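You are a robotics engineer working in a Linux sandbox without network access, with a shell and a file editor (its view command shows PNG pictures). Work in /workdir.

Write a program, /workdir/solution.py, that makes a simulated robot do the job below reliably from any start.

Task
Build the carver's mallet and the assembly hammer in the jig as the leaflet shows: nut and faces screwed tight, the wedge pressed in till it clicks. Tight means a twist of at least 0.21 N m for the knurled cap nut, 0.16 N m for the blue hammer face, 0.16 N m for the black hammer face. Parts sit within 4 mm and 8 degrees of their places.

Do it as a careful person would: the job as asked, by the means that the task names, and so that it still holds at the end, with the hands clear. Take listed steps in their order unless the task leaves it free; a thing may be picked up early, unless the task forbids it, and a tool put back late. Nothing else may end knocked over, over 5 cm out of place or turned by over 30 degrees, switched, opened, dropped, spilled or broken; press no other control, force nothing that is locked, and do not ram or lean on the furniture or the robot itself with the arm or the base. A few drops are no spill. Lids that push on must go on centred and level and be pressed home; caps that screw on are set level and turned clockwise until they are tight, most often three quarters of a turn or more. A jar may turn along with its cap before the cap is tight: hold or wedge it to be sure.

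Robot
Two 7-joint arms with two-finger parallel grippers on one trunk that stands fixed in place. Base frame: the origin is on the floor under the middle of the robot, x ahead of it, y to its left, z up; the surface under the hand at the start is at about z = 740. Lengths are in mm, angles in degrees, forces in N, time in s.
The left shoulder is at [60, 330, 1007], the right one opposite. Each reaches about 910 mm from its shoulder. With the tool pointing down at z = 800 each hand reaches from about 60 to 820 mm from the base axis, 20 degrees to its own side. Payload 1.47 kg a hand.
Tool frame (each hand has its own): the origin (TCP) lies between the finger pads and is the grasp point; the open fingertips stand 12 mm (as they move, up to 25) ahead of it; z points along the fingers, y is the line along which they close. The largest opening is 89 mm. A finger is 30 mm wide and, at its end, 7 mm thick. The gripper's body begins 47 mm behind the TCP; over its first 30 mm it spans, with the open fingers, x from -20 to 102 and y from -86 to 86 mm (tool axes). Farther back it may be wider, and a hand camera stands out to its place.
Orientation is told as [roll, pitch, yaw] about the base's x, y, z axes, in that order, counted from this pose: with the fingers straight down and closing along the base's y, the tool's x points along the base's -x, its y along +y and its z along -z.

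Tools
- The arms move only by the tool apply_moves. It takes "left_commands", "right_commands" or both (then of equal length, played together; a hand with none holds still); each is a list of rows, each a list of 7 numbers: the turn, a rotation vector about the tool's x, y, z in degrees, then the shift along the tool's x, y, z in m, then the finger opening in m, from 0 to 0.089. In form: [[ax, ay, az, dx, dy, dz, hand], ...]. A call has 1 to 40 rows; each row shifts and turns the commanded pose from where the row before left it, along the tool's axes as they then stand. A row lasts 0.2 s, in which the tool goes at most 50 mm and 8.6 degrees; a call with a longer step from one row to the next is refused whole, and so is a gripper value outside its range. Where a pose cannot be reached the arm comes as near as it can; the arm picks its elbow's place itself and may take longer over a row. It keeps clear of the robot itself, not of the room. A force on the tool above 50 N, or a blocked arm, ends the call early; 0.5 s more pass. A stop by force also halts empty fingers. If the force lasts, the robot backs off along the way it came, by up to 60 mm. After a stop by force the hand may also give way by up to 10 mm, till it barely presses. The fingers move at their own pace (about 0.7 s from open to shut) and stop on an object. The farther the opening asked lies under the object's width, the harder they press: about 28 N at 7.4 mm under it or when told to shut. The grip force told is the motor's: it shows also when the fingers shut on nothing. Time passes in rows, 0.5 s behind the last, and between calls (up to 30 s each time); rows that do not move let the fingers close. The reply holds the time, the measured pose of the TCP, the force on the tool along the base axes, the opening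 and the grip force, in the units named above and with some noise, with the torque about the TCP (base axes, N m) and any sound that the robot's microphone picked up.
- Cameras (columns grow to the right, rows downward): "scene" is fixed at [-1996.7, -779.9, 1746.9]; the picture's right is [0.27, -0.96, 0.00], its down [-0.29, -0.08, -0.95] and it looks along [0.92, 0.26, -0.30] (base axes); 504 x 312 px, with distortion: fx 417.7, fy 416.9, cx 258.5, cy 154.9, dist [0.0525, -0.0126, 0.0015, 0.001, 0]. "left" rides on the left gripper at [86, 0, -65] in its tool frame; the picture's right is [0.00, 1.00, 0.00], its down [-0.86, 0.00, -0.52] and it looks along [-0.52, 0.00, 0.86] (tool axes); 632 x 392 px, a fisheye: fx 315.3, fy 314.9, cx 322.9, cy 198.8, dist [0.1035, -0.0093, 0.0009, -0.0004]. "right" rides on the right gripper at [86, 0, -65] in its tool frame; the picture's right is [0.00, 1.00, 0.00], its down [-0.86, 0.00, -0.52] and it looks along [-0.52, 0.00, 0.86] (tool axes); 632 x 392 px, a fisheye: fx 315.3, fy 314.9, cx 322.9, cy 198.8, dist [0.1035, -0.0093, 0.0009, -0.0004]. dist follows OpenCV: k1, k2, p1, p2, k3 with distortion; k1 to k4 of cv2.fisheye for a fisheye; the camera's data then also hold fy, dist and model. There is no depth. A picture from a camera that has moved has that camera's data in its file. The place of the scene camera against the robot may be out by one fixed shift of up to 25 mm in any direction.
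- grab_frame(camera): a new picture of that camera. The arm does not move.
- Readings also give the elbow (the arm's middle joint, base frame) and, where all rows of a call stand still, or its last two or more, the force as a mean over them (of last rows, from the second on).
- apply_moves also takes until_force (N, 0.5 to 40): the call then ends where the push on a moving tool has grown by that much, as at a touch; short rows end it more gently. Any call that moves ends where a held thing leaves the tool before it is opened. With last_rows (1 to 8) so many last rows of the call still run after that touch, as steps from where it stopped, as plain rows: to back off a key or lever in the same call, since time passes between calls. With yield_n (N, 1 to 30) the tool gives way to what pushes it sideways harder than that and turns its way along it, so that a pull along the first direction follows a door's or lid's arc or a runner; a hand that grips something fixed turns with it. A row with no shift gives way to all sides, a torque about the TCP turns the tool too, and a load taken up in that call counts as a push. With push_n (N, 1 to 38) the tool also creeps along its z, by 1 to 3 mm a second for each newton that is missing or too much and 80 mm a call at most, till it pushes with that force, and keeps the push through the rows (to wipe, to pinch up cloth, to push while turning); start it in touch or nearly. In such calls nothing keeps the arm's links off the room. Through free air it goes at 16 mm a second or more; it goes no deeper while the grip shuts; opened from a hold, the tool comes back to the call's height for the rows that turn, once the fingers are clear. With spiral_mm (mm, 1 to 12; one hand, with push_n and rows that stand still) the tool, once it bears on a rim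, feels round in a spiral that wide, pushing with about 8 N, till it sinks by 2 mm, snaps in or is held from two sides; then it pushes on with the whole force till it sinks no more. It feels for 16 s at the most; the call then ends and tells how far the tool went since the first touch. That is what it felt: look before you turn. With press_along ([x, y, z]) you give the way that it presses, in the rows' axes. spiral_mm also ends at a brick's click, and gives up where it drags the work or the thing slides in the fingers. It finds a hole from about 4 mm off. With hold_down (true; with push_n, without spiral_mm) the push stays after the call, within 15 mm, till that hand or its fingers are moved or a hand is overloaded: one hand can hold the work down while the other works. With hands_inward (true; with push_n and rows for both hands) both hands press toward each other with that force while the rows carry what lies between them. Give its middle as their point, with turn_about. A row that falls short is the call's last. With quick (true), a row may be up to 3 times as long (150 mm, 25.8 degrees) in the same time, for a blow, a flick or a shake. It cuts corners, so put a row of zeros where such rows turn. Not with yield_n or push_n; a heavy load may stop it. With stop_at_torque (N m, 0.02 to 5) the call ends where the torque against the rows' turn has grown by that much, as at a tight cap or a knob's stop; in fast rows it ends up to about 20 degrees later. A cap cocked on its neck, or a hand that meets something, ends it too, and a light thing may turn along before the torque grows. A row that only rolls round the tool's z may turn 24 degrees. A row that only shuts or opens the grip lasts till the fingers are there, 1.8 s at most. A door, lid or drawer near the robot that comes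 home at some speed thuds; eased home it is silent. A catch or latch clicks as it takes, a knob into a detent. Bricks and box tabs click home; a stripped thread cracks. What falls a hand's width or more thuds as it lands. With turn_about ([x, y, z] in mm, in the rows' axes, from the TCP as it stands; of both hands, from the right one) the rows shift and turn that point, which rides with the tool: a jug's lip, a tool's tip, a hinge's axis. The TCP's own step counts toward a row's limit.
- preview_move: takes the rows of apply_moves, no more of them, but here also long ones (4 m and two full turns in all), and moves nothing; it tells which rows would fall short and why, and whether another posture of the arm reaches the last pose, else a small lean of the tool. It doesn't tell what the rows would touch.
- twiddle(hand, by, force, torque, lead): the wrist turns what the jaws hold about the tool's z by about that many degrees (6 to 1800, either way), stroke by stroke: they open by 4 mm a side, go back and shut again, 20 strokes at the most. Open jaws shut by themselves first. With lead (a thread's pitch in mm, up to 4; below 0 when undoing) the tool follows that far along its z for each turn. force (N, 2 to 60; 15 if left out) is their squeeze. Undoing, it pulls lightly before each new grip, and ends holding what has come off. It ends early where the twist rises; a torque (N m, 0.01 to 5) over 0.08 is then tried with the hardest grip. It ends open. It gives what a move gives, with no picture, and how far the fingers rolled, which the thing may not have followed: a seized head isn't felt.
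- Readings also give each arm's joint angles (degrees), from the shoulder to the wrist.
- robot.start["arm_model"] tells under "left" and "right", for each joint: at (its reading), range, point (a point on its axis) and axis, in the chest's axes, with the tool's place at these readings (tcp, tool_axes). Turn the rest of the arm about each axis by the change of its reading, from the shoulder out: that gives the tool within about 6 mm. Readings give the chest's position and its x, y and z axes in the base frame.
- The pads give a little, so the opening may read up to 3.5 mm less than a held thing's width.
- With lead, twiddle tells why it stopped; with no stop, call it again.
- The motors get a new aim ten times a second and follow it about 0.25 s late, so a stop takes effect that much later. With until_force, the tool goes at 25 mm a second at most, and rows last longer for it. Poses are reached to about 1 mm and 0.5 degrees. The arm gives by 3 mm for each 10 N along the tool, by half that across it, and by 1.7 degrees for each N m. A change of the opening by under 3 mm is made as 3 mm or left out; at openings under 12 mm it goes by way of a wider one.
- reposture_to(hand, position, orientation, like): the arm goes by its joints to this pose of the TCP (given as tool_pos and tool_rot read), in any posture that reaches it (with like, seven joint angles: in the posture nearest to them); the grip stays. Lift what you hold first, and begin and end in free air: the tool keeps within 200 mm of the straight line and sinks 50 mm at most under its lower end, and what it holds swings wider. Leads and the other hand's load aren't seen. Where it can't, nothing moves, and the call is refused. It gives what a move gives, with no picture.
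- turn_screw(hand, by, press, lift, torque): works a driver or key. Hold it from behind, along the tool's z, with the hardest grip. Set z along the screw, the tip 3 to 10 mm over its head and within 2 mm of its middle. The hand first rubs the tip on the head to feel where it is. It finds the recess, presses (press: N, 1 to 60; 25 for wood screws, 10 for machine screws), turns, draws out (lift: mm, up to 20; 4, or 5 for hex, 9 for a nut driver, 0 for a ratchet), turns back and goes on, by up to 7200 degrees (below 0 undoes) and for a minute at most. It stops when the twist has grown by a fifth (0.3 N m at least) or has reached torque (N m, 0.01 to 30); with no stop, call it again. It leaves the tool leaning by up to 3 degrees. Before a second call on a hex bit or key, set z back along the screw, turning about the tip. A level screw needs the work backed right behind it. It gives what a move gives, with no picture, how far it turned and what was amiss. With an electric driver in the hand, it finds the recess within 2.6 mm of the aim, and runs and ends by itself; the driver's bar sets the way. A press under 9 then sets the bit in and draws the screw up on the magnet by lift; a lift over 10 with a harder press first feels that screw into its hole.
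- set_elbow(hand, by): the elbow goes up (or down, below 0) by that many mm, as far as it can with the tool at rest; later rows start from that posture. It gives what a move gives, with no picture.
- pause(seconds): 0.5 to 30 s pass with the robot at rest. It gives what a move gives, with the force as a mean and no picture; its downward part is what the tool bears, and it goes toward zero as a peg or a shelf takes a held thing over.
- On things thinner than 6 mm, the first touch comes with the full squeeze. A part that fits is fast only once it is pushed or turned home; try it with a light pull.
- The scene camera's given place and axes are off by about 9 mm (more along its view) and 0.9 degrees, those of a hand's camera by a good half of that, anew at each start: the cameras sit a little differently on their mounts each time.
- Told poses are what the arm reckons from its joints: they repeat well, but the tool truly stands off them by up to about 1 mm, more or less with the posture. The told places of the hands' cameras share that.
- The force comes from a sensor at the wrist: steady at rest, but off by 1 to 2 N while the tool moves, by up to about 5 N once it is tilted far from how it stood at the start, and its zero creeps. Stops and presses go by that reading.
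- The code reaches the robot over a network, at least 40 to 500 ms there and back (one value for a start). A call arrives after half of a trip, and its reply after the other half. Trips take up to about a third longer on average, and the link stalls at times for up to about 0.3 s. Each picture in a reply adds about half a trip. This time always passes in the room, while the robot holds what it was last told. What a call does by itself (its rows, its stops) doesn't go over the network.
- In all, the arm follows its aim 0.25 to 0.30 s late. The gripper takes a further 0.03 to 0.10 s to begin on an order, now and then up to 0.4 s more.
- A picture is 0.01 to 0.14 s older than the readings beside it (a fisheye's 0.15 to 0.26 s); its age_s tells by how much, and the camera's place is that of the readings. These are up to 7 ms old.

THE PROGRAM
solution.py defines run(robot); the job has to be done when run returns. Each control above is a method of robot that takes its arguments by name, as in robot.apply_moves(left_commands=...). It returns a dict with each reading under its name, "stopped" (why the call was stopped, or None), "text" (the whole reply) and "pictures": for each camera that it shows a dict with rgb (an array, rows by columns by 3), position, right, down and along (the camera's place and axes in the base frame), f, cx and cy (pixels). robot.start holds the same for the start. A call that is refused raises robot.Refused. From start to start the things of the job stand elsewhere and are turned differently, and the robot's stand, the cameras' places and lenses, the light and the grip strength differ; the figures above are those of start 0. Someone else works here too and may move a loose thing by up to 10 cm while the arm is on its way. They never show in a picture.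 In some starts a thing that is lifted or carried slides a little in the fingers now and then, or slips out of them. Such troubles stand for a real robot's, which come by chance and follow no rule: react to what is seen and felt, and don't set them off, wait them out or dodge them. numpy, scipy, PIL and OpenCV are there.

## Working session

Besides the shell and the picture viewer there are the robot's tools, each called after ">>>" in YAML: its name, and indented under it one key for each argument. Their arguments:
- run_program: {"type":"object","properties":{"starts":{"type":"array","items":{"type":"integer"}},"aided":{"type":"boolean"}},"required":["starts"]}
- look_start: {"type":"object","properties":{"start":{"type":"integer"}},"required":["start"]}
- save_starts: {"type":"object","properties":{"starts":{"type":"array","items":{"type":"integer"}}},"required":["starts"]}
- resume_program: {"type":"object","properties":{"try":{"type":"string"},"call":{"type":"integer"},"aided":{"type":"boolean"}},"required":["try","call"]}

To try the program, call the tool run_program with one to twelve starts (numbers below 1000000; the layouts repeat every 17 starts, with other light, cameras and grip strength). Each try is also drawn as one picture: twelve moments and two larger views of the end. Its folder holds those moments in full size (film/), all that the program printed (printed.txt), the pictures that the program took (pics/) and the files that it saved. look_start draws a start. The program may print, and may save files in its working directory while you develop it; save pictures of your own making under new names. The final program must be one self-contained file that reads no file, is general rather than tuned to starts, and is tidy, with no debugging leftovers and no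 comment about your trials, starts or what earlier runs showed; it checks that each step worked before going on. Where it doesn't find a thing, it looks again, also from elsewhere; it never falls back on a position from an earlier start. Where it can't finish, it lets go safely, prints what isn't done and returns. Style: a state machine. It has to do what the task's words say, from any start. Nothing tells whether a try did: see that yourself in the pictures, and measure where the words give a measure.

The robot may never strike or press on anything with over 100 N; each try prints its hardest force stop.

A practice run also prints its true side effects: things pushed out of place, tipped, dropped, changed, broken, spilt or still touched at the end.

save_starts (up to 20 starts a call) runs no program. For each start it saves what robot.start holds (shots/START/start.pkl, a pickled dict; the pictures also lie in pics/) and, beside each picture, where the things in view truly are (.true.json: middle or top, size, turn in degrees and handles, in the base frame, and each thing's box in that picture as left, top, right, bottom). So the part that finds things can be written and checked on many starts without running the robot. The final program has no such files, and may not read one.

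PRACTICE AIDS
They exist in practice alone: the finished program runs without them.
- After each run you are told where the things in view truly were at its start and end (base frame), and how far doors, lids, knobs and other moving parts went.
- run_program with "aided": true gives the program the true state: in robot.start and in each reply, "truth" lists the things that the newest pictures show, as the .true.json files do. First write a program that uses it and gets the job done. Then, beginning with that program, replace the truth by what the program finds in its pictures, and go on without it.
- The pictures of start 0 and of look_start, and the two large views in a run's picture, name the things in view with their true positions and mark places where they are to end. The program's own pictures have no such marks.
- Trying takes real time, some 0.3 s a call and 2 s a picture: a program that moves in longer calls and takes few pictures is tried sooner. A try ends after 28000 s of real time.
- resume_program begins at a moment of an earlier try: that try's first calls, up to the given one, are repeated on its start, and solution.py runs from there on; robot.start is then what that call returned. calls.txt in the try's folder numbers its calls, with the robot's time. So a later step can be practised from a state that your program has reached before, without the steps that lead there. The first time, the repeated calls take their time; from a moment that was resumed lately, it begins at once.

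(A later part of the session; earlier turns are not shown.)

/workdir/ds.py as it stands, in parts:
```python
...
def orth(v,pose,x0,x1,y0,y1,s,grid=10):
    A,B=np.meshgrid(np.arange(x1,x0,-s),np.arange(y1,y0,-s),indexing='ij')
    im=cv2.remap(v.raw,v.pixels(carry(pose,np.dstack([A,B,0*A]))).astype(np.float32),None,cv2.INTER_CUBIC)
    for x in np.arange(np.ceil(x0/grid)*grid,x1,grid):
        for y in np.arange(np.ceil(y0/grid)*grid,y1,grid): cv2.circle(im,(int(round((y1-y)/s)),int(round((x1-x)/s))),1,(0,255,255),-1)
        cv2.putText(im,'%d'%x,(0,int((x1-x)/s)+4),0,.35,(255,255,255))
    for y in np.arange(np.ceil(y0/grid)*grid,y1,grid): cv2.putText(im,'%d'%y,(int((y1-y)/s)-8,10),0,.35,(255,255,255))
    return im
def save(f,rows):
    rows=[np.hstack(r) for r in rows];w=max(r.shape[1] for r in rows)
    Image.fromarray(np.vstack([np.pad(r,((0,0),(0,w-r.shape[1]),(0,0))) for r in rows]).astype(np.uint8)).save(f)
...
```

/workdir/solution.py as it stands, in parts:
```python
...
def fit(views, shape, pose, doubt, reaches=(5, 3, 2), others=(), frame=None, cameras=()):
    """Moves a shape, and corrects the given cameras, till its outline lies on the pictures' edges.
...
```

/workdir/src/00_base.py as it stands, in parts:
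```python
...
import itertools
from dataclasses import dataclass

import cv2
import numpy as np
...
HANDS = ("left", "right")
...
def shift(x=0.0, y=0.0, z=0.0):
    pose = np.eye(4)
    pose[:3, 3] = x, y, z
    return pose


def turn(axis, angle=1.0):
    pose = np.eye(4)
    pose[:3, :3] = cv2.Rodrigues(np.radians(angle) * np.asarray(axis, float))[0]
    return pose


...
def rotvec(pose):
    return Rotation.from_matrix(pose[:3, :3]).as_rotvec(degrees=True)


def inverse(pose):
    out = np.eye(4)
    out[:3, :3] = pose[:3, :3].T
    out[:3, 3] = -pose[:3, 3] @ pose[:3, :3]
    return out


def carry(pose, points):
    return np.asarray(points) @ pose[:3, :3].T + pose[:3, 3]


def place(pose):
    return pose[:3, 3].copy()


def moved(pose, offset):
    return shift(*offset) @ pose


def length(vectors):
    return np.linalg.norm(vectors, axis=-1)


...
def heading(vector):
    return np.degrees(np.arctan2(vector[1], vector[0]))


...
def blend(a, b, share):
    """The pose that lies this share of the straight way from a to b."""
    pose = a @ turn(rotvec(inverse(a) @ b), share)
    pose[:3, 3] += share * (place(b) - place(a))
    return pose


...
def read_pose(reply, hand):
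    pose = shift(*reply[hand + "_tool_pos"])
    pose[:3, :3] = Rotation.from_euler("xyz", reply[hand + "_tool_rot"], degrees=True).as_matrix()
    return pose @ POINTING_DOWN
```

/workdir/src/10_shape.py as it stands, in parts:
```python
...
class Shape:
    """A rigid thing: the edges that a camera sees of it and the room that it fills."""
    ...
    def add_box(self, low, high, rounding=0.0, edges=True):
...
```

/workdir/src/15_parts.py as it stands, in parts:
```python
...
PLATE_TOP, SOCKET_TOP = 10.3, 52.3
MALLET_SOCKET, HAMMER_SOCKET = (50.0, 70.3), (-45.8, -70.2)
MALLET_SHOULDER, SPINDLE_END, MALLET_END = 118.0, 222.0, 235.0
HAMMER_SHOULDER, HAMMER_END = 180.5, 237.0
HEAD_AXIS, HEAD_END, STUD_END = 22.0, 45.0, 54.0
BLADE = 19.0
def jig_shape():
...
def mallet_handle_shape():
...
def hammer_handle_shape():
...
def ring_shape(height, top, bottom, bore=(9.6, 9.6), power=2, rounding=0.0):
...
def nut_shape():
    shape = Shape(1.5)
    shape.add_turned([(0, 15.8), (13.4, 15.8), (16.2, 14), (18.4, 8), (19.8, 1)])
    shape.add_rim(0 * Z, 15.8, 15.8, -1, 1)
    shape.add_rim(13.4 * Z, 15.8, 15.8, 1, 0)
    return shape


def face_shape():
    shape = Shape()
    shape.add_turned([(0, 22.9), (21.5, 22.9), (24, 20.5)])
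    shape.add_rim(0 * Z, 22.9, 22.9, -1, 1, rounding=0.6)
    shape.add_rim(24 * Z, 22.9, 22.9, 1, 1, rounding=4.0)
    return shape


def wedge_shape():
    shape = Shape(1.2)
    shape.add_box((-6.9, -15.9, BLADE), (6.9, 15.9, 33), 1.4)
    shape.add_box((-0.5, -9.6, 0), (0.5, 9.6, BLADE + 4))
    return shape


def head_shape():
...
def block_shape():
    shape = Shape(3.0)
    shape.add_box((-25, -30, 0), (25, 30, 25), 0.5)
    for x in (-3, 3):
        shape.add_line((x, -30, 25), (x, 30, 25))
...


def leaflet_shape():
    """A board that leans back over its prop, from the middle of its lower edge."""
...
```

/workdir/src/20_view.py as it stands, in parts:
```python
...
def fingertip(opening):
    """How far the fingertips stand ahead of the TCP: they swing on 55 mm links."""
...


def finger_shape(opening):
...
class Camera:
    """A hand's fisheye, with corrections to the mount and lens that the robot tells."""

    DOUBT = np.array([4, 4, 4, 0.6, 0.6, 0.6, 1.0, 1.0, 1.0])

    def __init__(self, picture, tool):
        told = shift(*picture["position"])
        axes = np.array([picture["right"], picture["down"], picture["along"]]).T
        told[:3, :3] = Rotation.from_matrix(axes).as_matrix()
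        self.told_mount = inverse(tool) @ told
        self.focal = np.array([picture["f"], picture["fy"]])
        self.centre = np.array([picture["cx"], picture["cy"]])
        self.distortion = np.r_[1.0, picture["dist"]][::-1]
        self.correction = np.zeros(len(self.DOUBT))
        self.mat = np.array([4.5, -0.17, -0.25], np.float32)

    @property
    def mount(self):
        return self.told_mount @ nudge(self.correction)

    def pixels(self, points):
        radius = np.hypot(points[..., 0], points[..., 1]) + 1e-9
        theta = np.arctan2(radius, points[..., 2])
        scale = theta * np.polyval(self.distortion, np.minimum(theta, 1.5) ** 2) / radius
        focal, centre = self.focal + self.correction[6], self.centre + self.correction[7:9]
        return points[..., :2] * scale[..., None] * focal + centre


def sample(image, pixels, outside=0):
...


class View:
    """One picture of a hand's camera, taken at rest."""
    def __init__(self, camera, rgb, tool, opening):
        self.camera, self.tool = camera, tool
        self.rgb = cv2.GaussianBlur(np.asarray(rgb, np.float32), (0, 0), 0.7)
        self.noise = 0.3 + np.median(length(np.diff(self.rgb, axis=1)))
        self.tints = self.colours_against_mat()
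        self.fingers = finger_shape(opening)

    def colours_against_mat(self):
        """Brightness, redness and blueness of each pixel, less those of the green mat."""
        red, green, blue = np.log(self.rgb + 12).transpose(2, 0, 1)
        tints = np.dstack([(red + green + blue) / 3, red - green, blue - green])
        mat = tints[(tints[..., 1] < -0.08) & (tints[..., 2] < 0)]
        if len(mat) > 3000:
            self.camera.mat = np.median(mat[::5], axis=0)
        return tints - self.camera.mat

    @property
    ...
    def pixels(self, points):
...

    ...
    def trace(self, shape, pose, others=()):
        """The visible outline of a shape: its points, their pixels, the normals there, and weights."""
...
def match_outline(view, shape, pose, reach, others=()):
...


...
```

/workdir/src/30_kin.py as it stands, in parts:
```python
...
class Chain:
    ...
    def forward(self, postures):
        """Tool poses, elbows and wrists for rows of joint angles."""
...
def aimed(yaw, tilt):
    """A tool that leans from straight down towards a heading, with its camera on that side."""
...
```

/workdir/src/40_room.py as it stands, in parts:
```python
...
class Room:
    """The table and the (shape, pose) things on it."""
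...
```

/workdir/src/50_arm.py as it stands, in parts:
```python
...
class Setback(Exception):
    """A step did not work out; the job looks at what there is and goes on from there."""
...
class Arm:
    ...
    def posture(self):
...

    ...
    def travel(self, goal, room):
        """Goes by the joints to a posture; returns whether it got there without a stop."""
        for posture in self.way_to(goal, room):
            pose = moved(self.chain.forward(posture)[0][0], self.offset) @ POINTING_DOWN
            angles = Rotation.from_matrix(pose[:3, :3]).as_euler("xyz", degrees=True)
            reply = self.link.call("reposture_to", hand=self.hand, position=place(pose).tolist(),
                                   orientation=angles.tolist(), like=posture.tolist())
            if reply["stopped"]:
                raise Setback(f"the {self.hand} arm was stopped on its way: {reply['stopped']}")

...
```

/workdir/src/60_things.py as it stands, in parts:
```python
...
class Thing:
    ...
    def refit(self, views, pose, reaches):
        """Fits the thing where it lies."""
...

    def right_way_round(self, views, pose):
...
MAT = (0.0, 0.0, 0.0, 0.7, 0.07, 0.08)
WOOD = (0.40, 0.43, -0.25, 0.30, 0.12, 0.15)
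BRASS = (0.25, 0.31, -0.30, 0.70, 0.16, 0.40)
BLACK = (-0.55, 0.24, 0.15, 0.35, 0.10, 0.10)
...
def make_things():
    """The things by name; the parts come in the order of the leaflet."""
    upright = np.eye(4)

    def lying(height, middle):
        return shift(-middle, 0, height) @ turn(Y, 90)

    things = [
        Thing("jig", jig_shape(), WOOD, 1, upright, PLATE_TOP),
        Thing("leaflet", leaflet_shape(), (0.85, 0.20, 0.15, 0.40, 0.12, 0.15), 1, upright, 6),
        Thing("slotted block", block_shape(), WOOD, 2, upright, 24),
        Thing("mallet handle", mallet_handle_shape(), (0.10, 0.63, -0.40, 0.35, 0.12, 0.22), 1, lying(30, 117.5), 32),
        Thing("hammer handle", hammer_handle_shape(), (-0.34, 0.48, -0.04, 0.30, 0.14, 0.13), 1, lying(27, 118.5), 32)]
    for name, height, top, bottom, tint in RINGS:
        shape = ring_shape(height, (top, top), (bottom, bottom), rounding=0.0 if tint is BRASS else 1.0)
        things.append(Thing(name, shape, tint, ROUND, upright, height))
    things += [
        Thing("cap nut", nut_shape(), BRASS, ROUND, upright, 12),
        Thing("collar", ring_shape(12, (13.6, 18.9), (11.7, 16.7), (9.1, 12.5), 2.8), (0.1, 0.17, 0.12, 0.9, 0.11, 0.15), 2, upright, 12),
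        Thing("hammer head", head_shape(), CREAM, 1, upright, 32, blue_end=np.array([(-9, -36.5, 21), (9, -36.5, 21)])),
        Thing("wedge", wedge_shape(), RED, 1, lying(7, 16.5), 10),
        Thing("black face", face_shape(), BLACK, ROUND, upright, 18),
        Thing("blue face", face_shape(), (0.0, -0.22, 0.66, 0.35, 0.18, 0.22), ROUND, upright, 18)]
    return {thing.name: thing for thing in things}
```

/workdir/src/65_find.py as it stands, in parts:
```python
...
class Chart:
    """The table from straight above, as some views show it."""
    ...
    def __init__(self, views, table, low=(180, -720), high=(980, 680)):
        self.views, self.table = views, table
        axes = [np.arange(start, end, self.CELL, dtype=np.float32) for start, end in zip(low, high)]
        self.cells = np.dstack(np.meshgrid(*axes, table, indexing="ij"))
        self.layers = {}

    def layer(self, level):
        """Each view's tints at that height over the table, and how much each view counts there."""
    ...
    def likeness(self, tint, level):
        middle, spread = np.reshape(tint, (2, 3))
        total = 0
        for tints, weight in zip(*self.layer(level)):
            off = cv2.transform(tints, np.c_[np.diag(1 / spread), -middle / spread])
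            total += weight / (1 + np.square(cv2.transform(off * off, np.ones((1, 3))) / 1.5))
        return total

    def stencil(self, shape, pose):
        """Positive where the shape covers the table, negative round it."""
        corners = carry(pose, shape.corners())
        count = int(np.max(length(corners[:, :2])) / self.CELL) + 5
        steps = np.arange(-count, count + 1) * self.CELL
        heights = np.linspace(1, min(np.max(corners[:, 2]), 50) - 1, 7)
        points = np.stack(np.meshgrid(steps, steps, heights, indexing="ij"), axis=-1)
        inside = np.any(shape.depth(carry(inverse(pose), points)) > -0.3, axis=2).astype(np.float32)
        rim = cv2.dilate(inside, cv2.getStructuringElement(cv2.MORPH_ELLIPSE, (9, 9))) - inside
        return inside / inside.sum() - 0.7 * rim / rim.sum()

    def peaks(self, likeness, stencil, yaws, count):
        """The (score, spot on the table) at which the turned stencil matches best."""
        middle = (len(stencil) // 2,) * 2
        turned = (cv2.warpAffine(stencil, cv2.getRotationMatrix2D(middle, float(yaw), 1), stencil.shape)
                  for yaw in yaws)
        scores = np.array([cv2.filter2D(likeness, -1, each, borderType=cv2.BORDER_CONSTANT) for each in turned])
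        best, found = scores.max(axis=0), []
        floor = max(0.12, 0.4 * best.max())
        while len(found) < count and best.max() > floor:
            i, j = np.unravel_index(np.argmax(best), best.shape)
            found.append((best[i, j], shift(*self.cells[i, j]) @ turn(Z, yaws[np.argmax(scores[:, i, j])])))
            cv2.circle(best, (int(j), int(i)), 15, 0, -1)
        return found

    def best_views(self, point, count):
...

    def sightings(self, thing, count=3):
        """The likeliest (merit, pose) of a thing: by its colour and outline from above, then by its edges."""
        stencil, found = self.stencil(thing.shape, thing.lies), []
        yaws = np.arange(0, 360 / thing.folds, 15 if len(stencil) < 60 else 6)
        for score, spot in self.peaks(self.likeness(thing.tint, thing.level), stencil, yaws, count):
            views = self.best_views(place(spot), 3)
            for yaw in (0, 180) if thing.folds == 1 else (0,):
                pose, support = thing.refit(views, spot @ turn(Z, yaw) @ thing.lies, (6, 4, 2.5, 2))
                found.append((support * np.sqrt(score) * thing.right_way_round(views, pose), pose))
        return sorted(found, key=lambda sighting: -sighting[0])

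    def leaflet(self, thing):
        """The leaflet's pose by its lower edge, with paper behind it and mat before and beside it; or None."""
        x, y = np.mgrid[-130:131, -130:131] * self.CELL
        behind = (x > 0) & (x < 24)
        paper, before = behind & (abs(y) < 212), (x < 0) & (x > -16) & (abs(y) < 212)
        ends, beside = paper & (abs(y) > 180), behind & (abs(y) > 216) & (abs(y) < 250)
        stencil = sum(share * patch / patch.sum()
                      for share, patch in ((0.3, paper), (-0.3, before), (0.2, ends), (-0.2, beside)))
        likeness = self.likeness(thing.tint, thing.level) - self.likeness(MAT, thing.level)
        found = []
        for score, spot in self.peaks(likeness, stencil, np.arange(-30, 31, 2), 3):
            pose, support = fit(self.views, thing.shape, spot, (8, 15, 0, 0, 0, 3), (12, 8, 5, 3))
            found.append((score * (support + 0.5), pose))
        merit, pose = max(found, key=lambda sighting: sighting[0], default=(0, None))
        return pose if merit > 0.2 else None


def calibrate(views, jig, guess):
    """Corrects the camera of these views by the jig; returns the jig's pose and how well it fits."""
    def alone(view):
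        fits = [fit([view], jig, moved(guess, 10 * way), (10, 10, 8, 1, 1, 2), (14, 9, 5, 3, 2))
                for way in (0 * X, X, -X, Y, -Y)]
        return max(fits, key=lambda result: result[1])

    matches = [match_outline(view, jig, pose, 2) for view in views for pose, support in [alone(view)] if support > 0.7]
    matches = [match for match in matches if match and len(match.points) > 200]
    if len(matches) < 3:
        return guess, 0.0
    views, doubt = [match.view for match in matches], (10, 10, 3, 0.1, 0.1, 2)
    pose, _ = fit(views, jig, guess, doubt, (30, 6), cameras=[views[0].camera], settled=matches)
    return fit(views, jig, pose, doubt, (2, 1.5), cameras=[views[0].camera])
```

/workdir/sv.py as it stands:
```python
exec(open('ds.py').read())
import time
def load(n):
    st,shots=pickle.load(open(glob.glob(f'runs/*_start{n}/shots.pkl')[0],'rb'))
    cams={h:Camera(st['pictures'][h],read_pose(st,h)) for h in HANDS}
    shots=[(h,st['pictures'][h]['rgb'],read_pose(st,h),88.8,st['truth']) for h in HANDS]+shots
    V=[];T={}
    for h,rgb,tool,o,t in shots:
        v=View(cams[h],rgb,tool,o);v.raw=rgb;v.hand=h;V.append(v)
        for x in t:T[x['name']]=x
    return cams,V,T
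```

View /workdir/v/a.png

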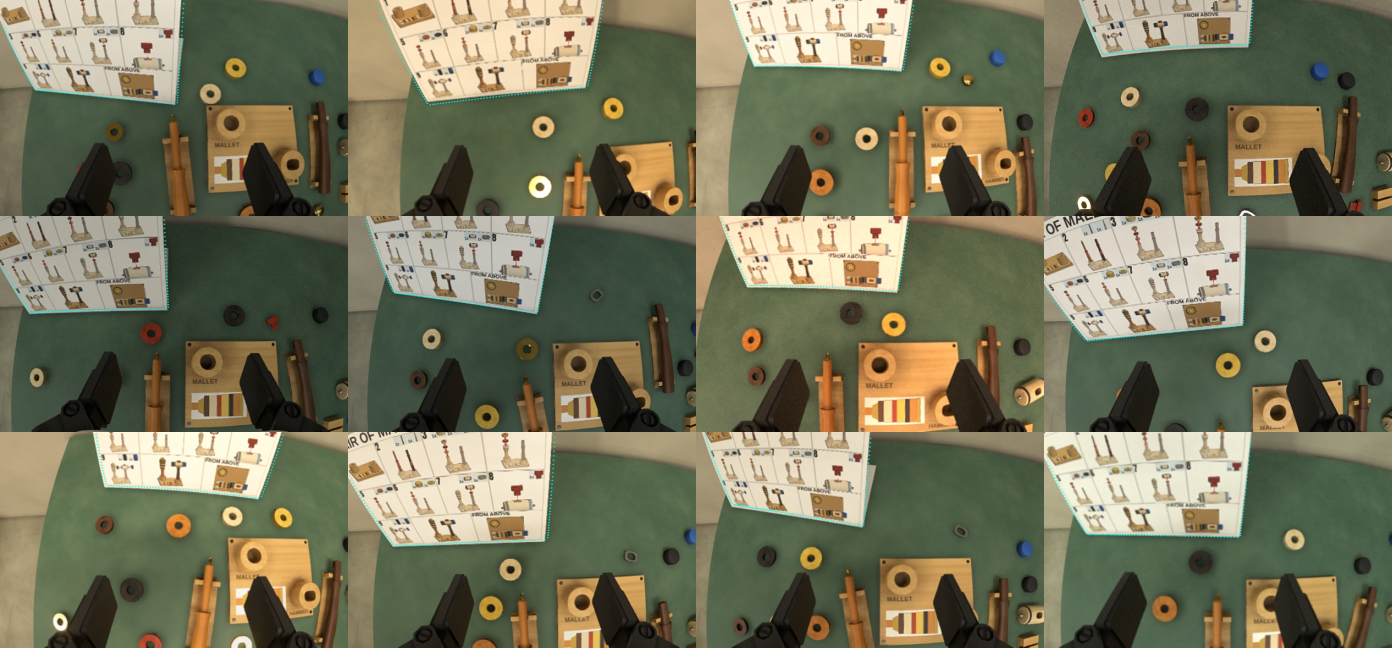

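```bash
cd /workdir && python3 - <<'EOF'
s=open('src/20_view.py').read()
a=s.index('        self.tints = ');b=s.index('    @property\n    def pose(self):\n        return self.tool')
s=s[:a]+'''        self.fingers = finger_shape(opening)

    @cached_property
    def tints(self):
        """Brightness, redness and blueness of each pixel, less those of the mat, the least red wide area."""
        red, green, blue = np.log(self.rgb + 12).transpose(2, 0, 1)
        tints = np.dstack([(red + green + blue) / 3, red - green, blue - green])
        some = tints[::3, ::3].reshape(-1, 3)
        return tints - np.median(some[abs(some[:, 1] - np.percentile(some[:, 1], 14)) < 0.05], axis=0)

'''+s[b:]
s=s.replace("        self.mat = np.array([4.5, -0.17, -0.25], np.float32)\n","")
open('src/20_view.py','w').write(s)
s=open('src/00_base.py').read()
s=s.replace("from dataclasses import dataclass\n","from dataclasses import dataclass\nfrom functools import cached_property\n")
open('src/00_base.py','w').write(s)
s=open('src/65_find.py').read()
s=s.replace('''        self.layers = {}
''','''        self.layers = {}
        self.unclaimed = np.ones(self.cells.shape[:2], np.float32)
''')
s=s.replace('''        middle, spread = np.reshape''','''        """How well the table matches a tint at that height. Bare metal takes any colour but the mat's."""
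        if tint is METAL:
            return np.sum(self.layer(level)[1], axis=0) - self.likeness(MAT, level)
        middle, spread = np.reshape''')
s=s.replace("best, found = scores.max(axis=0), []","best, found = scores.max(axis=0) * self.unclaimed, []")
s=s.replace("0.7 * rim","0.9 * rim")
a=s.index('    def sightings(');b=s.index('    def leaflet(')
s=s[:a]+'''    def claim(self, shape, pose):
        """Keeps later searches off the place of a thing."""
        corners = (carry(pose, shape.corners()) - self.cells[0, 0])[:, 1::-1] / self.CELL
        cv2.fillConvexPoly(self.unclaimed, cv2.convexHull(corners.astype(np.int32)), 0)

    def sightings(self, thing):
        """The likeliest (merit, pose) of a thing: by its colour and outline from above, then by its edges."""
        stencil, found = self.stencil(thing.shape, thing.lies), []
        yaws = np.arange(0, 360 / thing.folds, 15 if len(stencil) < 60 else 6)
        likeness = self.likeness(thing.tint, thing.level)
        for score, spot in self.peaks(likeness, stencil, yaws, 6 if thing.tint is METAL else 2):
            views = self.best_views(place(spot), 3)
            for yaw in (0, 180) if thing.folds == 1 else (0,):
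                pose, support = thing.refit(views, spot @ turn(Z, yaw) @ thing.lies, (6, 4, 2.5, 2))
                found.append((support * np.sqrt(score) * thing.right_way_round(views, pose), pose))
        return found

    def find(self, things):
        """The poses of those things that the chart shows, by thing. Coloured things claim their places first."""
        poses = {}
        for metal in (False, True):
            group = sorted((thing for thing in things if (thing.tint is METAL) == metal), key=lambda thing: thing.level)
            sightings = [(merit, pose, thing) for thing in group for merit, pose in self.sightings(thing)]
            for merit, pose, thing in sorted(sightings, key=lambda sighting: -sighting[0]):
                cell = (thing.middle(pose) - self.cells[0, 0])[None, None, 1::-1] / self.CELL
                if merit > 0.3 and thing not in poses and sample(self.unclaimed, cell).item() > 0.5:
                    poses[thing] = pose
                    self.claim(thing.shape, pose)
                    LOG.append((thing.name, merit))
                elif sample(self.unclaimed, cell).item() > 0.5: LOG.append(('-' + thing.name, merit))
        return poses

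    def jig(self, thing):
        """Roughly the pose of the jig, which faces the robot; or None."""
        likeness = self.likeness(thing.tint, thing.level) / 2 + self.likeness(METAL, thing.level) / 2
        for score, spot in self.peaks(likeness, self.stencil(thing.shape, thing.lies), np.arange(-40, 41, 2), 1):
            if score > 0.4:
                return spot
        return None

'''+s[b:]
open('src/65_find.py','w').write(s)
s=open('src/60_things.py').read()
s=s.replace("BRASS = (0.25, 0.31, -0.30, 0.70, 0.16, 0.40)","METAL = None").replace("BRASS","METAL").replace("(0.1, 0.17, 0.12, 0.9, 0.11, 0.15)","METAL")
open('src/60_things.py','w').write(s)
EOF
cat >> sv.py <<'EOF'
TN={'mallet handle':'round mallet handle','hammer handle':'oval hammer handle','cap nut':'knurled cap nut','collar':'oval steel collar','hammer head':'banded hammer head','wedge':'red wedge','black face':'black hammer face','blue face':'blue hammer face'}
tn=lambda k:TN.get(k,k.replace(' ring',' head ring'))
EOF
cat > tdet.py <<'EOF'
exec(open('sv.py').read())
import sys
th=make_things();ims=[]
for n in map(int,sys.argv[1:]):
    c,V,T=load(n);t0=time.time();LOG=[]
    for h in HANDS:
        vs=[v for v in V if v.hand==h];ch=Chart(vs,740);s=ch.jig(th['jig'])
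        if h=='left':L=ch.leaflet(th['leaflet'])
        J,sup=calibrate(vs,th['jig'].shape,s);print(n,place(J).round(1),rotvec(J)[2].round(1),round(sup,2),end=' ')
        for v in vs:v.tool=moved(v.tool,(740-J[2,3])*Z)
    ch=Chart(V,740);o=[];ch.claim(th['jig'].shape,J);ch.claim(th['leaflet'].shape,L)
    P=ch.find(list(th.values())[2:]);M=dict(LOG[::-1])
    for k,t in list(th.items())[2:]:
        if t not in P:o.append(k+' MISSING');continue
        e=length((t.middle(P[t])-T[tn(k)]['centre'])[:2]) if tn(k) in T else 0
        if e>2.5 or M[k]<.5 or M.get('-'+k,0)>.3 or (k=='hammer head' and P[t][1,1]<0):o.append('%s %.2f/%.0f(%.2f)'%(k,M[k],e,M.get('-'+k,0)))
    print(round(time.time()-t0,1),'; '.join(o))
EOF
python3 tdet.py $(seq 34 45)
```

```text
34 [621.2 -50.3 737.9] 0.0 0.92 34 [620.7 -49.3 739.7] 0.0 0.92 9.0 
35 [ 521.1 -150.7  737.4] -0.1 0.91 35 [ 520.  -149.1  739.7] 0.1 0.91 8.2 hammer head 0.57/0(0.00)
36 [ 620.8 -101.2  738.2] 0.0 0.91 36 [620.1 -98.8 739.5] 0.0 0.92 8.5 wedge 0.48/1(0.00)
37 [620.9  -0.6 739.2] 0.0 0.92 37 [620.6   0.6 739.6] 0.1 0.9 8.5 brass disc 0.48/0(0.12)
38 [570.8  -0.7 739.4] 0.1 0.93 38 [568.7   0.9 740.7] 0.1 0.91 8.5 wedge 0.50/1(0.00)
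39 [570.1 -50.8 738.6] 0.0 0.92 39 [571.1 -50.2 738.4] 0.0 0.92 8.8 
40 [570.1  49.3 739.9] 0.0 0.91 40 [570.3  50.7 739.2] 0.1 0.91 8.9 
41 [471.2 -49.9 736. ] -0.0 0.9 41 [470.  -48.7 739.8] 0.1 0.9 8.3 brown ring 0.65/3(0.00)
42 [ 619.2 -101.5  738. ] -0.1 0.9 42 [620.5 -99.9 739.9] 0.0 0.89 8.0 
43 [520.  -50.6 738.3] -0.1 0.92 43 [519.7 -49.  739.6] 0.1 0.92 8.2 
44 [570.3  -0.4 739.3] 0.0 0.93 44 [570.4  -0.6 739.4] 0.1 0.87 8.2 hammer head 0.46/1(0.00)
45 [520.4 -40.2 740.3] -0.0 0.86 45 [520.  -49.6 738.1] 0.1 0.92 8.2 mallet handle 0.31/9(0.00); brass cone 0.35/10(0.21); brown ring 0.53/10(0.00); cream ring 0.45/2(0.00); red ring MISSING; yellow ring MISSING; black ring 0.50/11(0.00); orange ring 0.55/11(0.00); brass disc MISSING; cap nut 0.38/1(0.20); collar MISSING; wedge 0.42/1(0.15)
```

```bash
cd /workdir && sed -i 's/np.array(\[(-9, -36.5, 21), (9, -36.5, 21)\])/np.array([(x, y, 43) for x in (-9, 0, 9) for y in (-35, -38)])/' src/60_things.py && python3 tdet.py 35 44 && cat > t.py <<'EOF'
exec(open('sv.py').read())
th=make_things();ims=[]
for n in range(34,46):
    c,V,T=load(n);p=T['banded hammer head']['centre'];ims.append(orth(V[6],shift(p[0],p[1],775),-60,60,-80,80,.7,1000))
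save('v/a.png',[ims[:6],ims[6:]])
c,V,T=load(45);vs=[v for v in V if v.hand=='left'];g=Chart(vs,740).jig(th['jig']);print(place(g))
for view in vs:
    for way in (0 * X, X, -X, Y, -Y):
        p,s=fit([view], th['jig'].shape, moved(g, 10 * way), (10, 10, 8, 1, 1, 2), (14, 9, 5, 3, 2));print(place(p).round(),round(s,2),end=' ')
    print(len(view.trace(th['jig'].shape,p)[0]))
EOF
python3 t.py
```

```text
35 [ 521.1 -150.7  737.4] -0.1 0.91 35 [ 520.  -149.1  739.7] 0.1 0.91 8.9 
44 [570.3  -0.4 739.3] 0.0 0.93 44 [570.4  -0.6 739.4] 0.1 0.87 9.0 hammer head 0.46/1(0.00)
[526. -38. 740.]
[510. -43. 752.] 0.27 [516. -42. 756.] 0.28 [506. -43. 751.] 0.28 [512. -28. 742.] 0.33 [508. -51. 750.] 0.47 755
[523. -41. 739.] 0.92 [523. -41. 739.] 0.92 [523. -41. 739.] 0.92 [523. -41. 739.] 0.92 [523. -41. 739.] 0.92 361
[524. -42. 737.] 0.9 [524. -42. 737.] 0.9 [524. -42. 737.] 0.9 [524. -42. 737.] 0.9 [524. -42. 738.] 0.77 348
[524. -38. 741.] 0.72 [524. -36. 746.] 0.35 [524. -38. 741.] 0.72 [524. -27. 748.] 0.46 [524. -38. 741.] 0.72 368
[525. -40. 740.] 0.91 [525. -40. 740.] 0.91 [525. -40. 740.] 0.91 [527. -26. 752.] 0.54 [525. -40. 740.] 0.91 656
```

View /workdir/v/a.png

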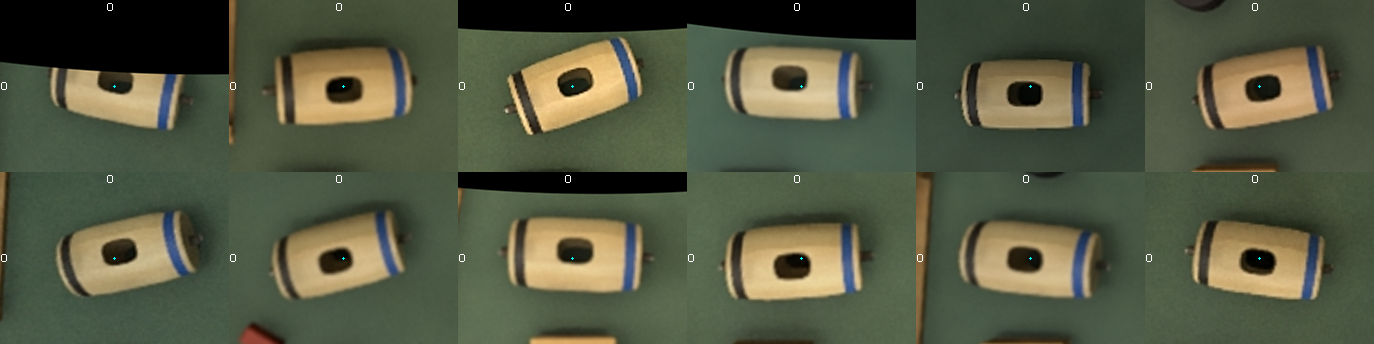

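```bash
cd /workdir && python3 - <<'EOF'
s=open('src/65_find.py').read()
s=s.replace("""                    LOG.append((thing.name, merit))
                elif sample(self.unclaimed, cell).item() > 0.5: LOG.append(('-' + thing.name, merit))
""","")
a=s.index('    def alone(view)');b=s.index('    if len(matches) < 3')
s=s[:a]+'''    def match_alone(view):
        best, support = guess, 0.0
        for offset in sorted(itertools.product(range(-24, 25, 12), repeat=2), key=length):
            if support < 0.84:
                trial = fit([view], jig, shift(*offset) @ guess, (10, 10, 8, 1, 1, 2), (12, 8, 5, 3, 2))
                best, support = max((best, support), trial, key=lambda result: result[1])
        return match_outline(view, jig, best, 2) if support > 0.75 else None

    matches = list(filter(None, (match_alone(view) for view in views if len(view.trace(jig, guess)[0]) > 250)))
'''+s[b:]
s=s.replace("np.arange(0, 360 / thing.folds, 15","np.arange(0, 360 / folds, 15").replace("if thing.folds == 1 else","if folds == 1 else")
s=s.replace("        yaws = np.arange(0, 360 / folds","        folds = thing.folds_from_above(thing.lies)\n        yaws = np.arange(0, 360 / folds")
open('src/65_find.py','w').write(s)
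s=open('src/50_arm.py').read()
s=s.replace('''"""Goes by the joints to a posture; returns whether it got there without a stop."""
''','''"""Goes by the joints to a posture."""
        if np.max(abs(goal - self.posture)) < 15 and np.allclose(self.chain.forward(goal)[0][0], self.pose, atol=2):
            return
''')
open('src/50_arm.py','w').write(s)
EOF
cat > src/60_things.py <<'EOF'
# -------------------------------------------------------- things of the job

@dataclass(eq=False)
class Grip:
    """A way to hold a part: the tool's pose in the part's frame, and the point of the pads that bears."""
    pose: np.ndarray
    width: float
    point: np.ndarray
    cost: float


def pinch(width, height, depth, tilt, cost=0.0, yaw=0.0, lying=False):
    """Pads on the part's axis at that height, with the fingertips reaching that deep towards the table."""
    lean = tilt - 90 * np.sign(tilt) if lying else tilt
    inset = depth / (abs(np.sin(np.radians(lean))) + np.cos(np.radians(lean)))
    point = np.array([-np.sign(lean) * max(15 - inset, 0), 0, fingertip(width) - inset])
    return Grip(shift(z=height) @ aimed(yaw, tilt) @ shift(*-point), width, point, cost)


@dataclass(eq=False)
class Seat:
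    """A part's place on another thing, the length of its way in, and the twist that makes it tight."""
    base: "Thing"
    pose: np.ndarray
    travel: float
    twist: float = 0.0
    clicks: bool = False


@dataclass(eq=False)
class Thing:
    """Something on the table.

    tint: its brightness, redness and blueness against the mat, then how far each may stray.
    folds: in how many turns about its z it looks the same.
    lies: its pose over the point of the table where it lies.
    level: the height of its outline as seen from above.
    """
    name: str
    shape: Shape
    tint: tuple
    folds: int
    lies: np.ndarray
    level: float
    seat: Seat = None
    grips: list = None
    blue_end: np.ndarray = None
    pose: np.ndarray = None

    def middle(self, pose):
        corners = self.shape.corners()
        return carry(pose, (corners.min(axis=0) + corners.max(axis=0)) / 2)

    def folds_from_above(self, pose):
        return self.folds if abs(pose[2, 2]) > 0.9 else 1

    def alike(self, pose):
        return [pose @ turn(Z, 360 * k / self.folds) for k in range(self.folds)]

    def turned_like(self, pose, model):
        """Of the poses that come to the same as the first, the one nearest to the model."""
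        between = inverse(pose) @ model
        angle = heading((between[0, 0] + between[1, 1], between[1, 0] - between[0, 1]))
        return pose @ turn(Z, angle if self.folds == ROUND else round(angle * self.folds / 360) * 360 / self.folds)

    def refit(self, views, pose, reaches):
        """Fits the thing where it lies."""
        doubt = (5, 5, 0, 0, 0, 0 if self.folds_from_above(pose) == ROUND else 10)
        return fit(views, self.shape, pose, doubt, reaches, frame=shift(*self.middle(pose)))

    def right_way_round(self, views, pose):
        if self.blue_end is None:
            return True
        ends = carry(pose, [self.blue_end, self.blue_end * (1, -1, 1)])
        blueness = sum(sample(view.tints, view.pixels(ends))[..., 2].mean(axis=1) for view in views)
        return blueness[0] > blueness[1]


ROUND = 24
UPRIGHT = np.eye(4)
METAL = None
MAT = (0.0, 0.0, 0.0, 0.70, 0.07, 0.08)
PAPER = (0.85, 0.20, 0.15, 0.40, 0.12, 0.15)
WOOD = (0.40, 0.43, -0.25, 0.30, 0.12, 0.15)
BLACK = (-0.55, 0.24, 0.15, 0.35, 0.10, 0.10)
BLUE = (0.0, -0.22, 0.66, 0.35, 0.18, 0.22)
BROWN = (-0.30, 0.47, -0.02, 0.30, 0.14, 0.13)
CREAM = (0.60, 0.31, -0.08, 0.30, 0.10, 0.12)
ORANGE = (0.14, 0.61, -0.42, 0.33, 0.13, 0.21)
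RED = (-0.12, 0.95, -0.05, 0.35, 0.30, 0.18)
YELLOW = (0.40, 0.38, -0.58, 0.30, 0.10, 0.20)

# Name, height, radius at the top and at the bottom, tint.
RINGS = (("brass cone", 14, 21.5, 14.3, METAL), ("brown ring", 12, 23.5, 23.5, BROWN),
         ("cream ring", 18, 25, 25, CREAM), ("red ring", 10, 26, 26, RED), ("yellow ring", 18, 27, 27, YELLOW),
         ("black ring", 10, 28, 28, BLACK), ("orange ring", 16, 29, 29, ORANGE), ("brass disc", 8, 26, 26, METAL))
# How far the tool leans when it threads a part on, and how unwelcome that is: at 45 degrees the spindle
# passes between the gripper and its camera.
LEANS = ((45, 0.0), (38, 1.5), (55, 3.0), (25, 9.0), (0, 9.0))


def lying(height, middle):
    return shift(-middle, 0, height) @ turn(Y, 90)


def make_parts(jig):
    """The parts in the order of the leaflet."""
    def handle_grips(width, height):
        return [pinch(width, height, 13, tilt, cost, lying=True)
                for tilt, cost in ((-55, 0.0), (-65, 0.5), (-45, 2.0), (-75, 2.0), (-90, 3.0), (90, 4.0))]

    mallet = Thing("mallet handle", mallet_handle_shape(), ORANGE, ROUND, lying(30, MALLET_END / 2), 32,
                   Seat(jig, shift(*MALLET_SOCKET, PLATE_TOP), SOCKET_TOP - PLATE_TOP), handle_grips(27, 94))
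    hammer = Thing("hammer handle", hammer_handle_shape(), BROWN, 2, lying(27, HAMMER_END / 2), 32,
                   Seat(jig, shift(*HAMMER_SOCKET, PLATE_TOP), SOCKET_TOP - PLATE_TOP), handle_grips(26.5, 115))
    parts, level = [mallet, hammer], MALLET_SHOULDER
    for name, height, top, bottom, tint in RINGS:
        shape = ring_shape(height, (top, top), (bottom, bottom), rounding=0.0 if tint is METAL else 1.0)
        hold = height / 2 if top == bottom else height - 2
        grips = [pinch(2 * top, hold, hold - 1.5, tilt, cost) for tilt, cost in LEANS]
        seat = Seat(mallet, shift(z=level), MALLET_END - level)
        parts.append(Thing(name, shape, tint, ROUND, UPRIGHT, height, seat, grips))
        level += height
    nut = Thing("cap nut", nut_shape(), METAL, ROUND, UPRIGHT, 12,
                Seat(mallet, shift(z=level), MALLET_END - level, twist=0.21),
                [pinch(31.6, 8, 5, tilt, cost) for tilt, cost in ((0, 0.0), (25, 1.0), (45, 2.0))])
    collar = Thing("collar", ring_shape(12, (13.6, 18.9), (11.7, 16.7), (9.1, 12.5), 2.8), METAL, 2, UPRIGHT, 12,
                   Seat(hammer, shift(z=HAMMER_SHOULDER), HAMMER_END - HAMMER_SHOULDER),
                   [pinch(width, 10, 8.5, tilt, cost + extra, yaw)
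                    for width, yaw, extra in ((27.2, 90, 0.0), (37.8, 0, 1.0)) for tilt, cost in LEANS])
    head = Thing("hammer head", head_shape(), CREAM, 1, UPRIGHT, 32,
                 Seat(hammer, shift(z=HAMMER_SHOULDER + 12), HAMMER_END - HAMMER_SHOULDER - 12),
                 [pinch(50.5, HEAD_AXIS, 16, tilt, tilt / 30, yaw) for yaw in (90, -90) for tilt in (0, 25, 45)],
                 blue_end=np.array([(x, y, 43) for x in (-9, 0, 9) for y in (-35, -38)]))
    wedge = Thing("wedge", wedge_shape(), RED, 2, lying(7, 16.5), 10,
                  Seat(hammer, shift(z=HAMMER_END - BLADE), BLADE, clicks=True),
                  [pinch(31.8, 27, 5.5, tilt, cost, lying=True) for tilt, cost in ((45, 0.0), (60, 2.0), (90, 9.0))])
    parts += [nut, collar, head, wedge]
    for name, tint, end in (("black face", BLACK, 1), ("blue face", BLUE, -1)):
        seat = Seat(head, shift(0, end * HEAD_END, HEAD_AXIS) @ turn(X, -90 * end), STUD_END - HEAD_END, twist=0.16)
        grips = [pinch(45.8, 13, 10, tilt, cost) for tilt, cost in ((0, 0.0), (25, 2.0), (45, 4.0))]
        parts.append(Thing(name, face_shape(), tint, ROUND, UPRIGHT, 18, seat, grips))
    return parts


EOF
cat > src/70_bench.py <<'EOF'
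# ---------------------------------------------------------------- planning

@dataclass
class Reach:
    """How an arm gets at a part in a pose: from where it hovers, in which posture, and how wide open."""
    cost: float
    pose: np.ndarray
    hover: np.ndarray
    posture: np.ndarray
    opening: float
    stroke: float = 0.0


@dataclass
class Errand:
    """One arm takes a part and brings it to its seat, or to a place on the table that is easier to reach."""
    part: Thing
    arm: Arm
    grip: Grip
    fetch: Reach
    bring: Reach
    to_seat: bool


class Bench:
    """What is where, and how the arms can move it."""

    HOVER, BACK_OFF = 55.0, 55.0

    def __init__(self, arms):
        self.arms = arms
        self.table = 740.0
        self.jig = Thing("jig", jig_shape(), WOOD, 1, UPRIGHT, PLATE_TOP)
        self.leaflet = Thing("leaflet", leaflet_shape(), PAPER, 1, UPRIGHT, 6)
        self.block = Thing("slotted block", block_shape(), WOOD, 2, UPRIGHT, 24)
        self.parts = make_parts(self.jig)
        self.done = []
        self.rests = []
        self.bare = np.zeros((0, 3))

    @property
    def to_do(self):
        return [part for part in self.parts if part not in self.done]

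    def room(self, *without):
        things = [(thing.shape, thing.pose) for thing in (self.jig, self.leaflet, self.block, *self.parts)
                  if thing.pose is not None and thing not in without]
        unseen = Shape()
        unseen.add_box((-300, -500, -100), (175, 500, 20), edges=False)
        if not len(self.bare):
            unseen.add_box((175, -700, 0), (1000, 700, 55), edges=False)
        if self.leaflet.pose is None:
            unseen.add_box((760, -700, 0), (1000, 700, 270), edges=False)
        return Room(self.table, [*things, *self.rests, (unseen, shift(z=self.table))])

    def shift_tool(self, handle, pose):
        """Notes a handle's new pose, and with it that of all that sits on it."""
        handle.pose = pose
        for part in self.done:
            if part.seat.base is handle:
                self.shift_tool(part, pose @ part.seat.pose)

    def reach_on_table(self, arm, part, grip, pose, room):
        found = []
        for alike in part.alike(pose):
            tool = alike @ grip.pose
            if abs(tool[2, 1]) > 0.1 or tool[2, 2] > -0.4:
                continue
            hover = moved(tool, self.HOVER * Z)
            for spare, cost in ((22, 0.0), (10, 1.5)):
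                route = arm.route([hover, blend(hover, tool, 0.6), tool], grip.width + spare, room)
                if route:
                    found.append(Reach(route[0] + cost, alike, hover, route[1][0], grip.width + spare))
                    break
        return min(found, key=lambda reach: reach.cost + abs(reach.posture[6]) / 150, default=None)

    def reach_at_seat(self, arm, part, grip, room):
        seat, opening, found = part.seat, grip.width + 10, []
        for stroke in (200, 120, 80, 50) if seat.twist else (0,):
            for alike in part.alike(seat.base.pose @ seat.pose):
                way_in = [alike @ shift(z=rise) @ grip.pose for rise in np.linspace(seat.travel + 32, 0, 3)]
                turning = [alike @ turn(Z, -angle) @ grip.pose for angle in np.linspace(0, stroke, stroke // 20 + 1)]
                route = arm.route([*way_in, *turning[1:], turning[-1] @ shift(z=-self.BACK_OFF)], opening, room)
                if route:
                    cost = route[0] + (150 / stroke if stroke else abs(route[1][0, 6]) / 150)
                    found.append(Reach(cost, alike, way_in[0], route[1][0], opening, stroke))
            if found:
                return min(found, key=lambda reach: reach.cost)
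        return None

    def spare_places(self, part):
        """Poses on the bare mat, those first that are roomy and near the middle of both arms' reach."""
        gaps = self.room(part).gaps(np.c_[self.bare + 5 * Z, np.zeros(len(self.bare))])
        off_middle = sum(abs(length((self.bare - arm.chain.shoulder)[:, :2]) - 520) for arm in self.arms)
        merit = np.where(gaps > 42, np.minimum(gaps, 65) - 0.1 * off_middle, -np.inf)
        for _ in range(8):
            if np.isfinite(np.max(merit)):
                spot = self.bare[np.argmax(merit)]
                merit[length(self.bare - spot) < 90] = -np.inf
                for yaw in np.arange(0, 360 / part.folds_from_above(part.lies), 45):
                    yield shift(*spot) @ turn(Z, yaw) @ part.lies

    def errand(self, part, by_way_of_table=False):
        """The next errand that gets a part towards its seat."""
        room = self.room(part)
        holds = sorted(itertools.product(self.arms, part.grips), key=lambda hold: hold[1].cost)

        def on_table(pose):
            return cache(lambda arm, grip: self.reach_on_table(arm, part, grip, pose, room))

        def cheapest(source, target, limit):
            best = None
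            for arm, grip in holds:
                fetch = grip.cost < limit - 1 and source(arm, grip)
                bring = fetch and grip.cost + fetch.cost < limit and target(arm, grip)
                if bring and grip.cost + fetch.cost + bring.cost < limit:
                    best = Errand(part, arm, grip, fetch, bring, target is seat)
                    limit = grip.cost + fetch.cost + bring.cost
            return best

        here, seat = on_table(part.pose), cache(lambda arm, grip: self.reach_at_seat(arm, part, grip, room))
        errand = None if by_way_of_table else cheapest(here, seat, np.inf)
        if errand:
            return errand
        for pose in self.spare_places(part):
            there = on_table(pose)
            errand = cheapest(there, seat, np.inf) and cheapest(here, there, np.inf)
            if errand:
                return errand
        raise Setback(f"no hand can bring the {part.name} to its place")


EOF
sed -i 's/^from functools import cached_property/from functools import cache, cached_property/' src/00_base.py
cat > layouts.py <<'EOF'
# coarse layouts from the start pictures + truth, for planning tests
exec(open('sv.py').read())
out={}
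for n in range(17):
    st=pickle.load(open(f'shots/{n}/start.pkl','rb'));T={}
    for m in (n,n+17):
      for c in ('left','right','scene'):
        for t in json.load(open(f'shots/{m}/pics/000_{c}.true.json'))['things']:T[t['name']]=t
    V=[View(Camera(st['pictures'][h],read_pose(st,h)),st['pictures'][h]['rgb'],read_pose(st,h),88.8) for h in HANDS]
    b=Bench([]);ch=Chart(V,740);J=ch.jig(b.jig);J=shift(round((J[0,3]-20)/50)*50+20,round(J[1,3]/50)*50,740)
    P={'jig':J,'leaflet':Chart(V[:1],740).leaflet(b.leaflet),'slotted block':J@shift(-150,-300)}
    for p in b.parts:
        t=T[tn(p.name)];yaw={'mallet handle':t['yaw']+90,'hammer handle':t['yaw']+90,'collar':t['yaw']+90}.get(p.name,0)
        P[p.name]=shift(*t['centre'][:2],740)@turn(Z,yaw)@p.lies
        if p.name in('wedge','hammer head'):
            c=np.array(t['centre'][:2]);S=Chart(V[1:],740,c-70,c+70).sightings(p)
            if p.name=='wedge':P[p.name]=shift(*c,740)@turn(Z,t['yaw']+90)@p.lies
            if S:
                s=max(S,key=lambda s:s[0])
                if p.name=='wedge':print(n,round(s[0],2),round((heading(s[1][:3,2])-t['yaw'])%360),place(J),P['leaflet'] is not None and place(P['leaflet']).round())
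                else:P[p.name][:3,:3]=s[1][:3,:3]
    out[n]=P
pickle.dump(out,open('layouts.pkl','wb'))
EOF
python3 layouts.py
```

```text
1 0.67 269 [ 520. -150.  740.] [764. 193. 740.]
2 0.25 161 [ 620. -100.  740.] [819. 272. 740.]
3 0.66 268 [620.   0. 740.] [871. 274. 740.]
4 0.47 270 [570.   0. 740.] [742. 369. 740.]
5 0.35 270 [570. -50. 740.] [777. 307. 740.]
6 0.67 270 [570.  50. 740.] [812. 288. 740.]
7 0.69 270 [470. -50. 740.] [691. 292. 740.]
8 0.41 272 [ 620. -100.  740.] [840. 125. 740.]
9 0.54 268 [520. -50. 740.] [711. 294. 740.]
10 0.55 272 [570.   0. 740.] [779. 360. 740.]
12 0.44 270 [ 620. -100.  740.] [848. 259. 740.]
13 0.49 269 [570.  50. 740.] [766. 431. 740.]
14 0.29 159 [570. -50. 740.] [817. 261. 740.]
15 0.62 271 [570.   0. 740.] [797. 354. 740.]
16 0.4 271 [520.   0. 740.] [754. 333. 740.]
```

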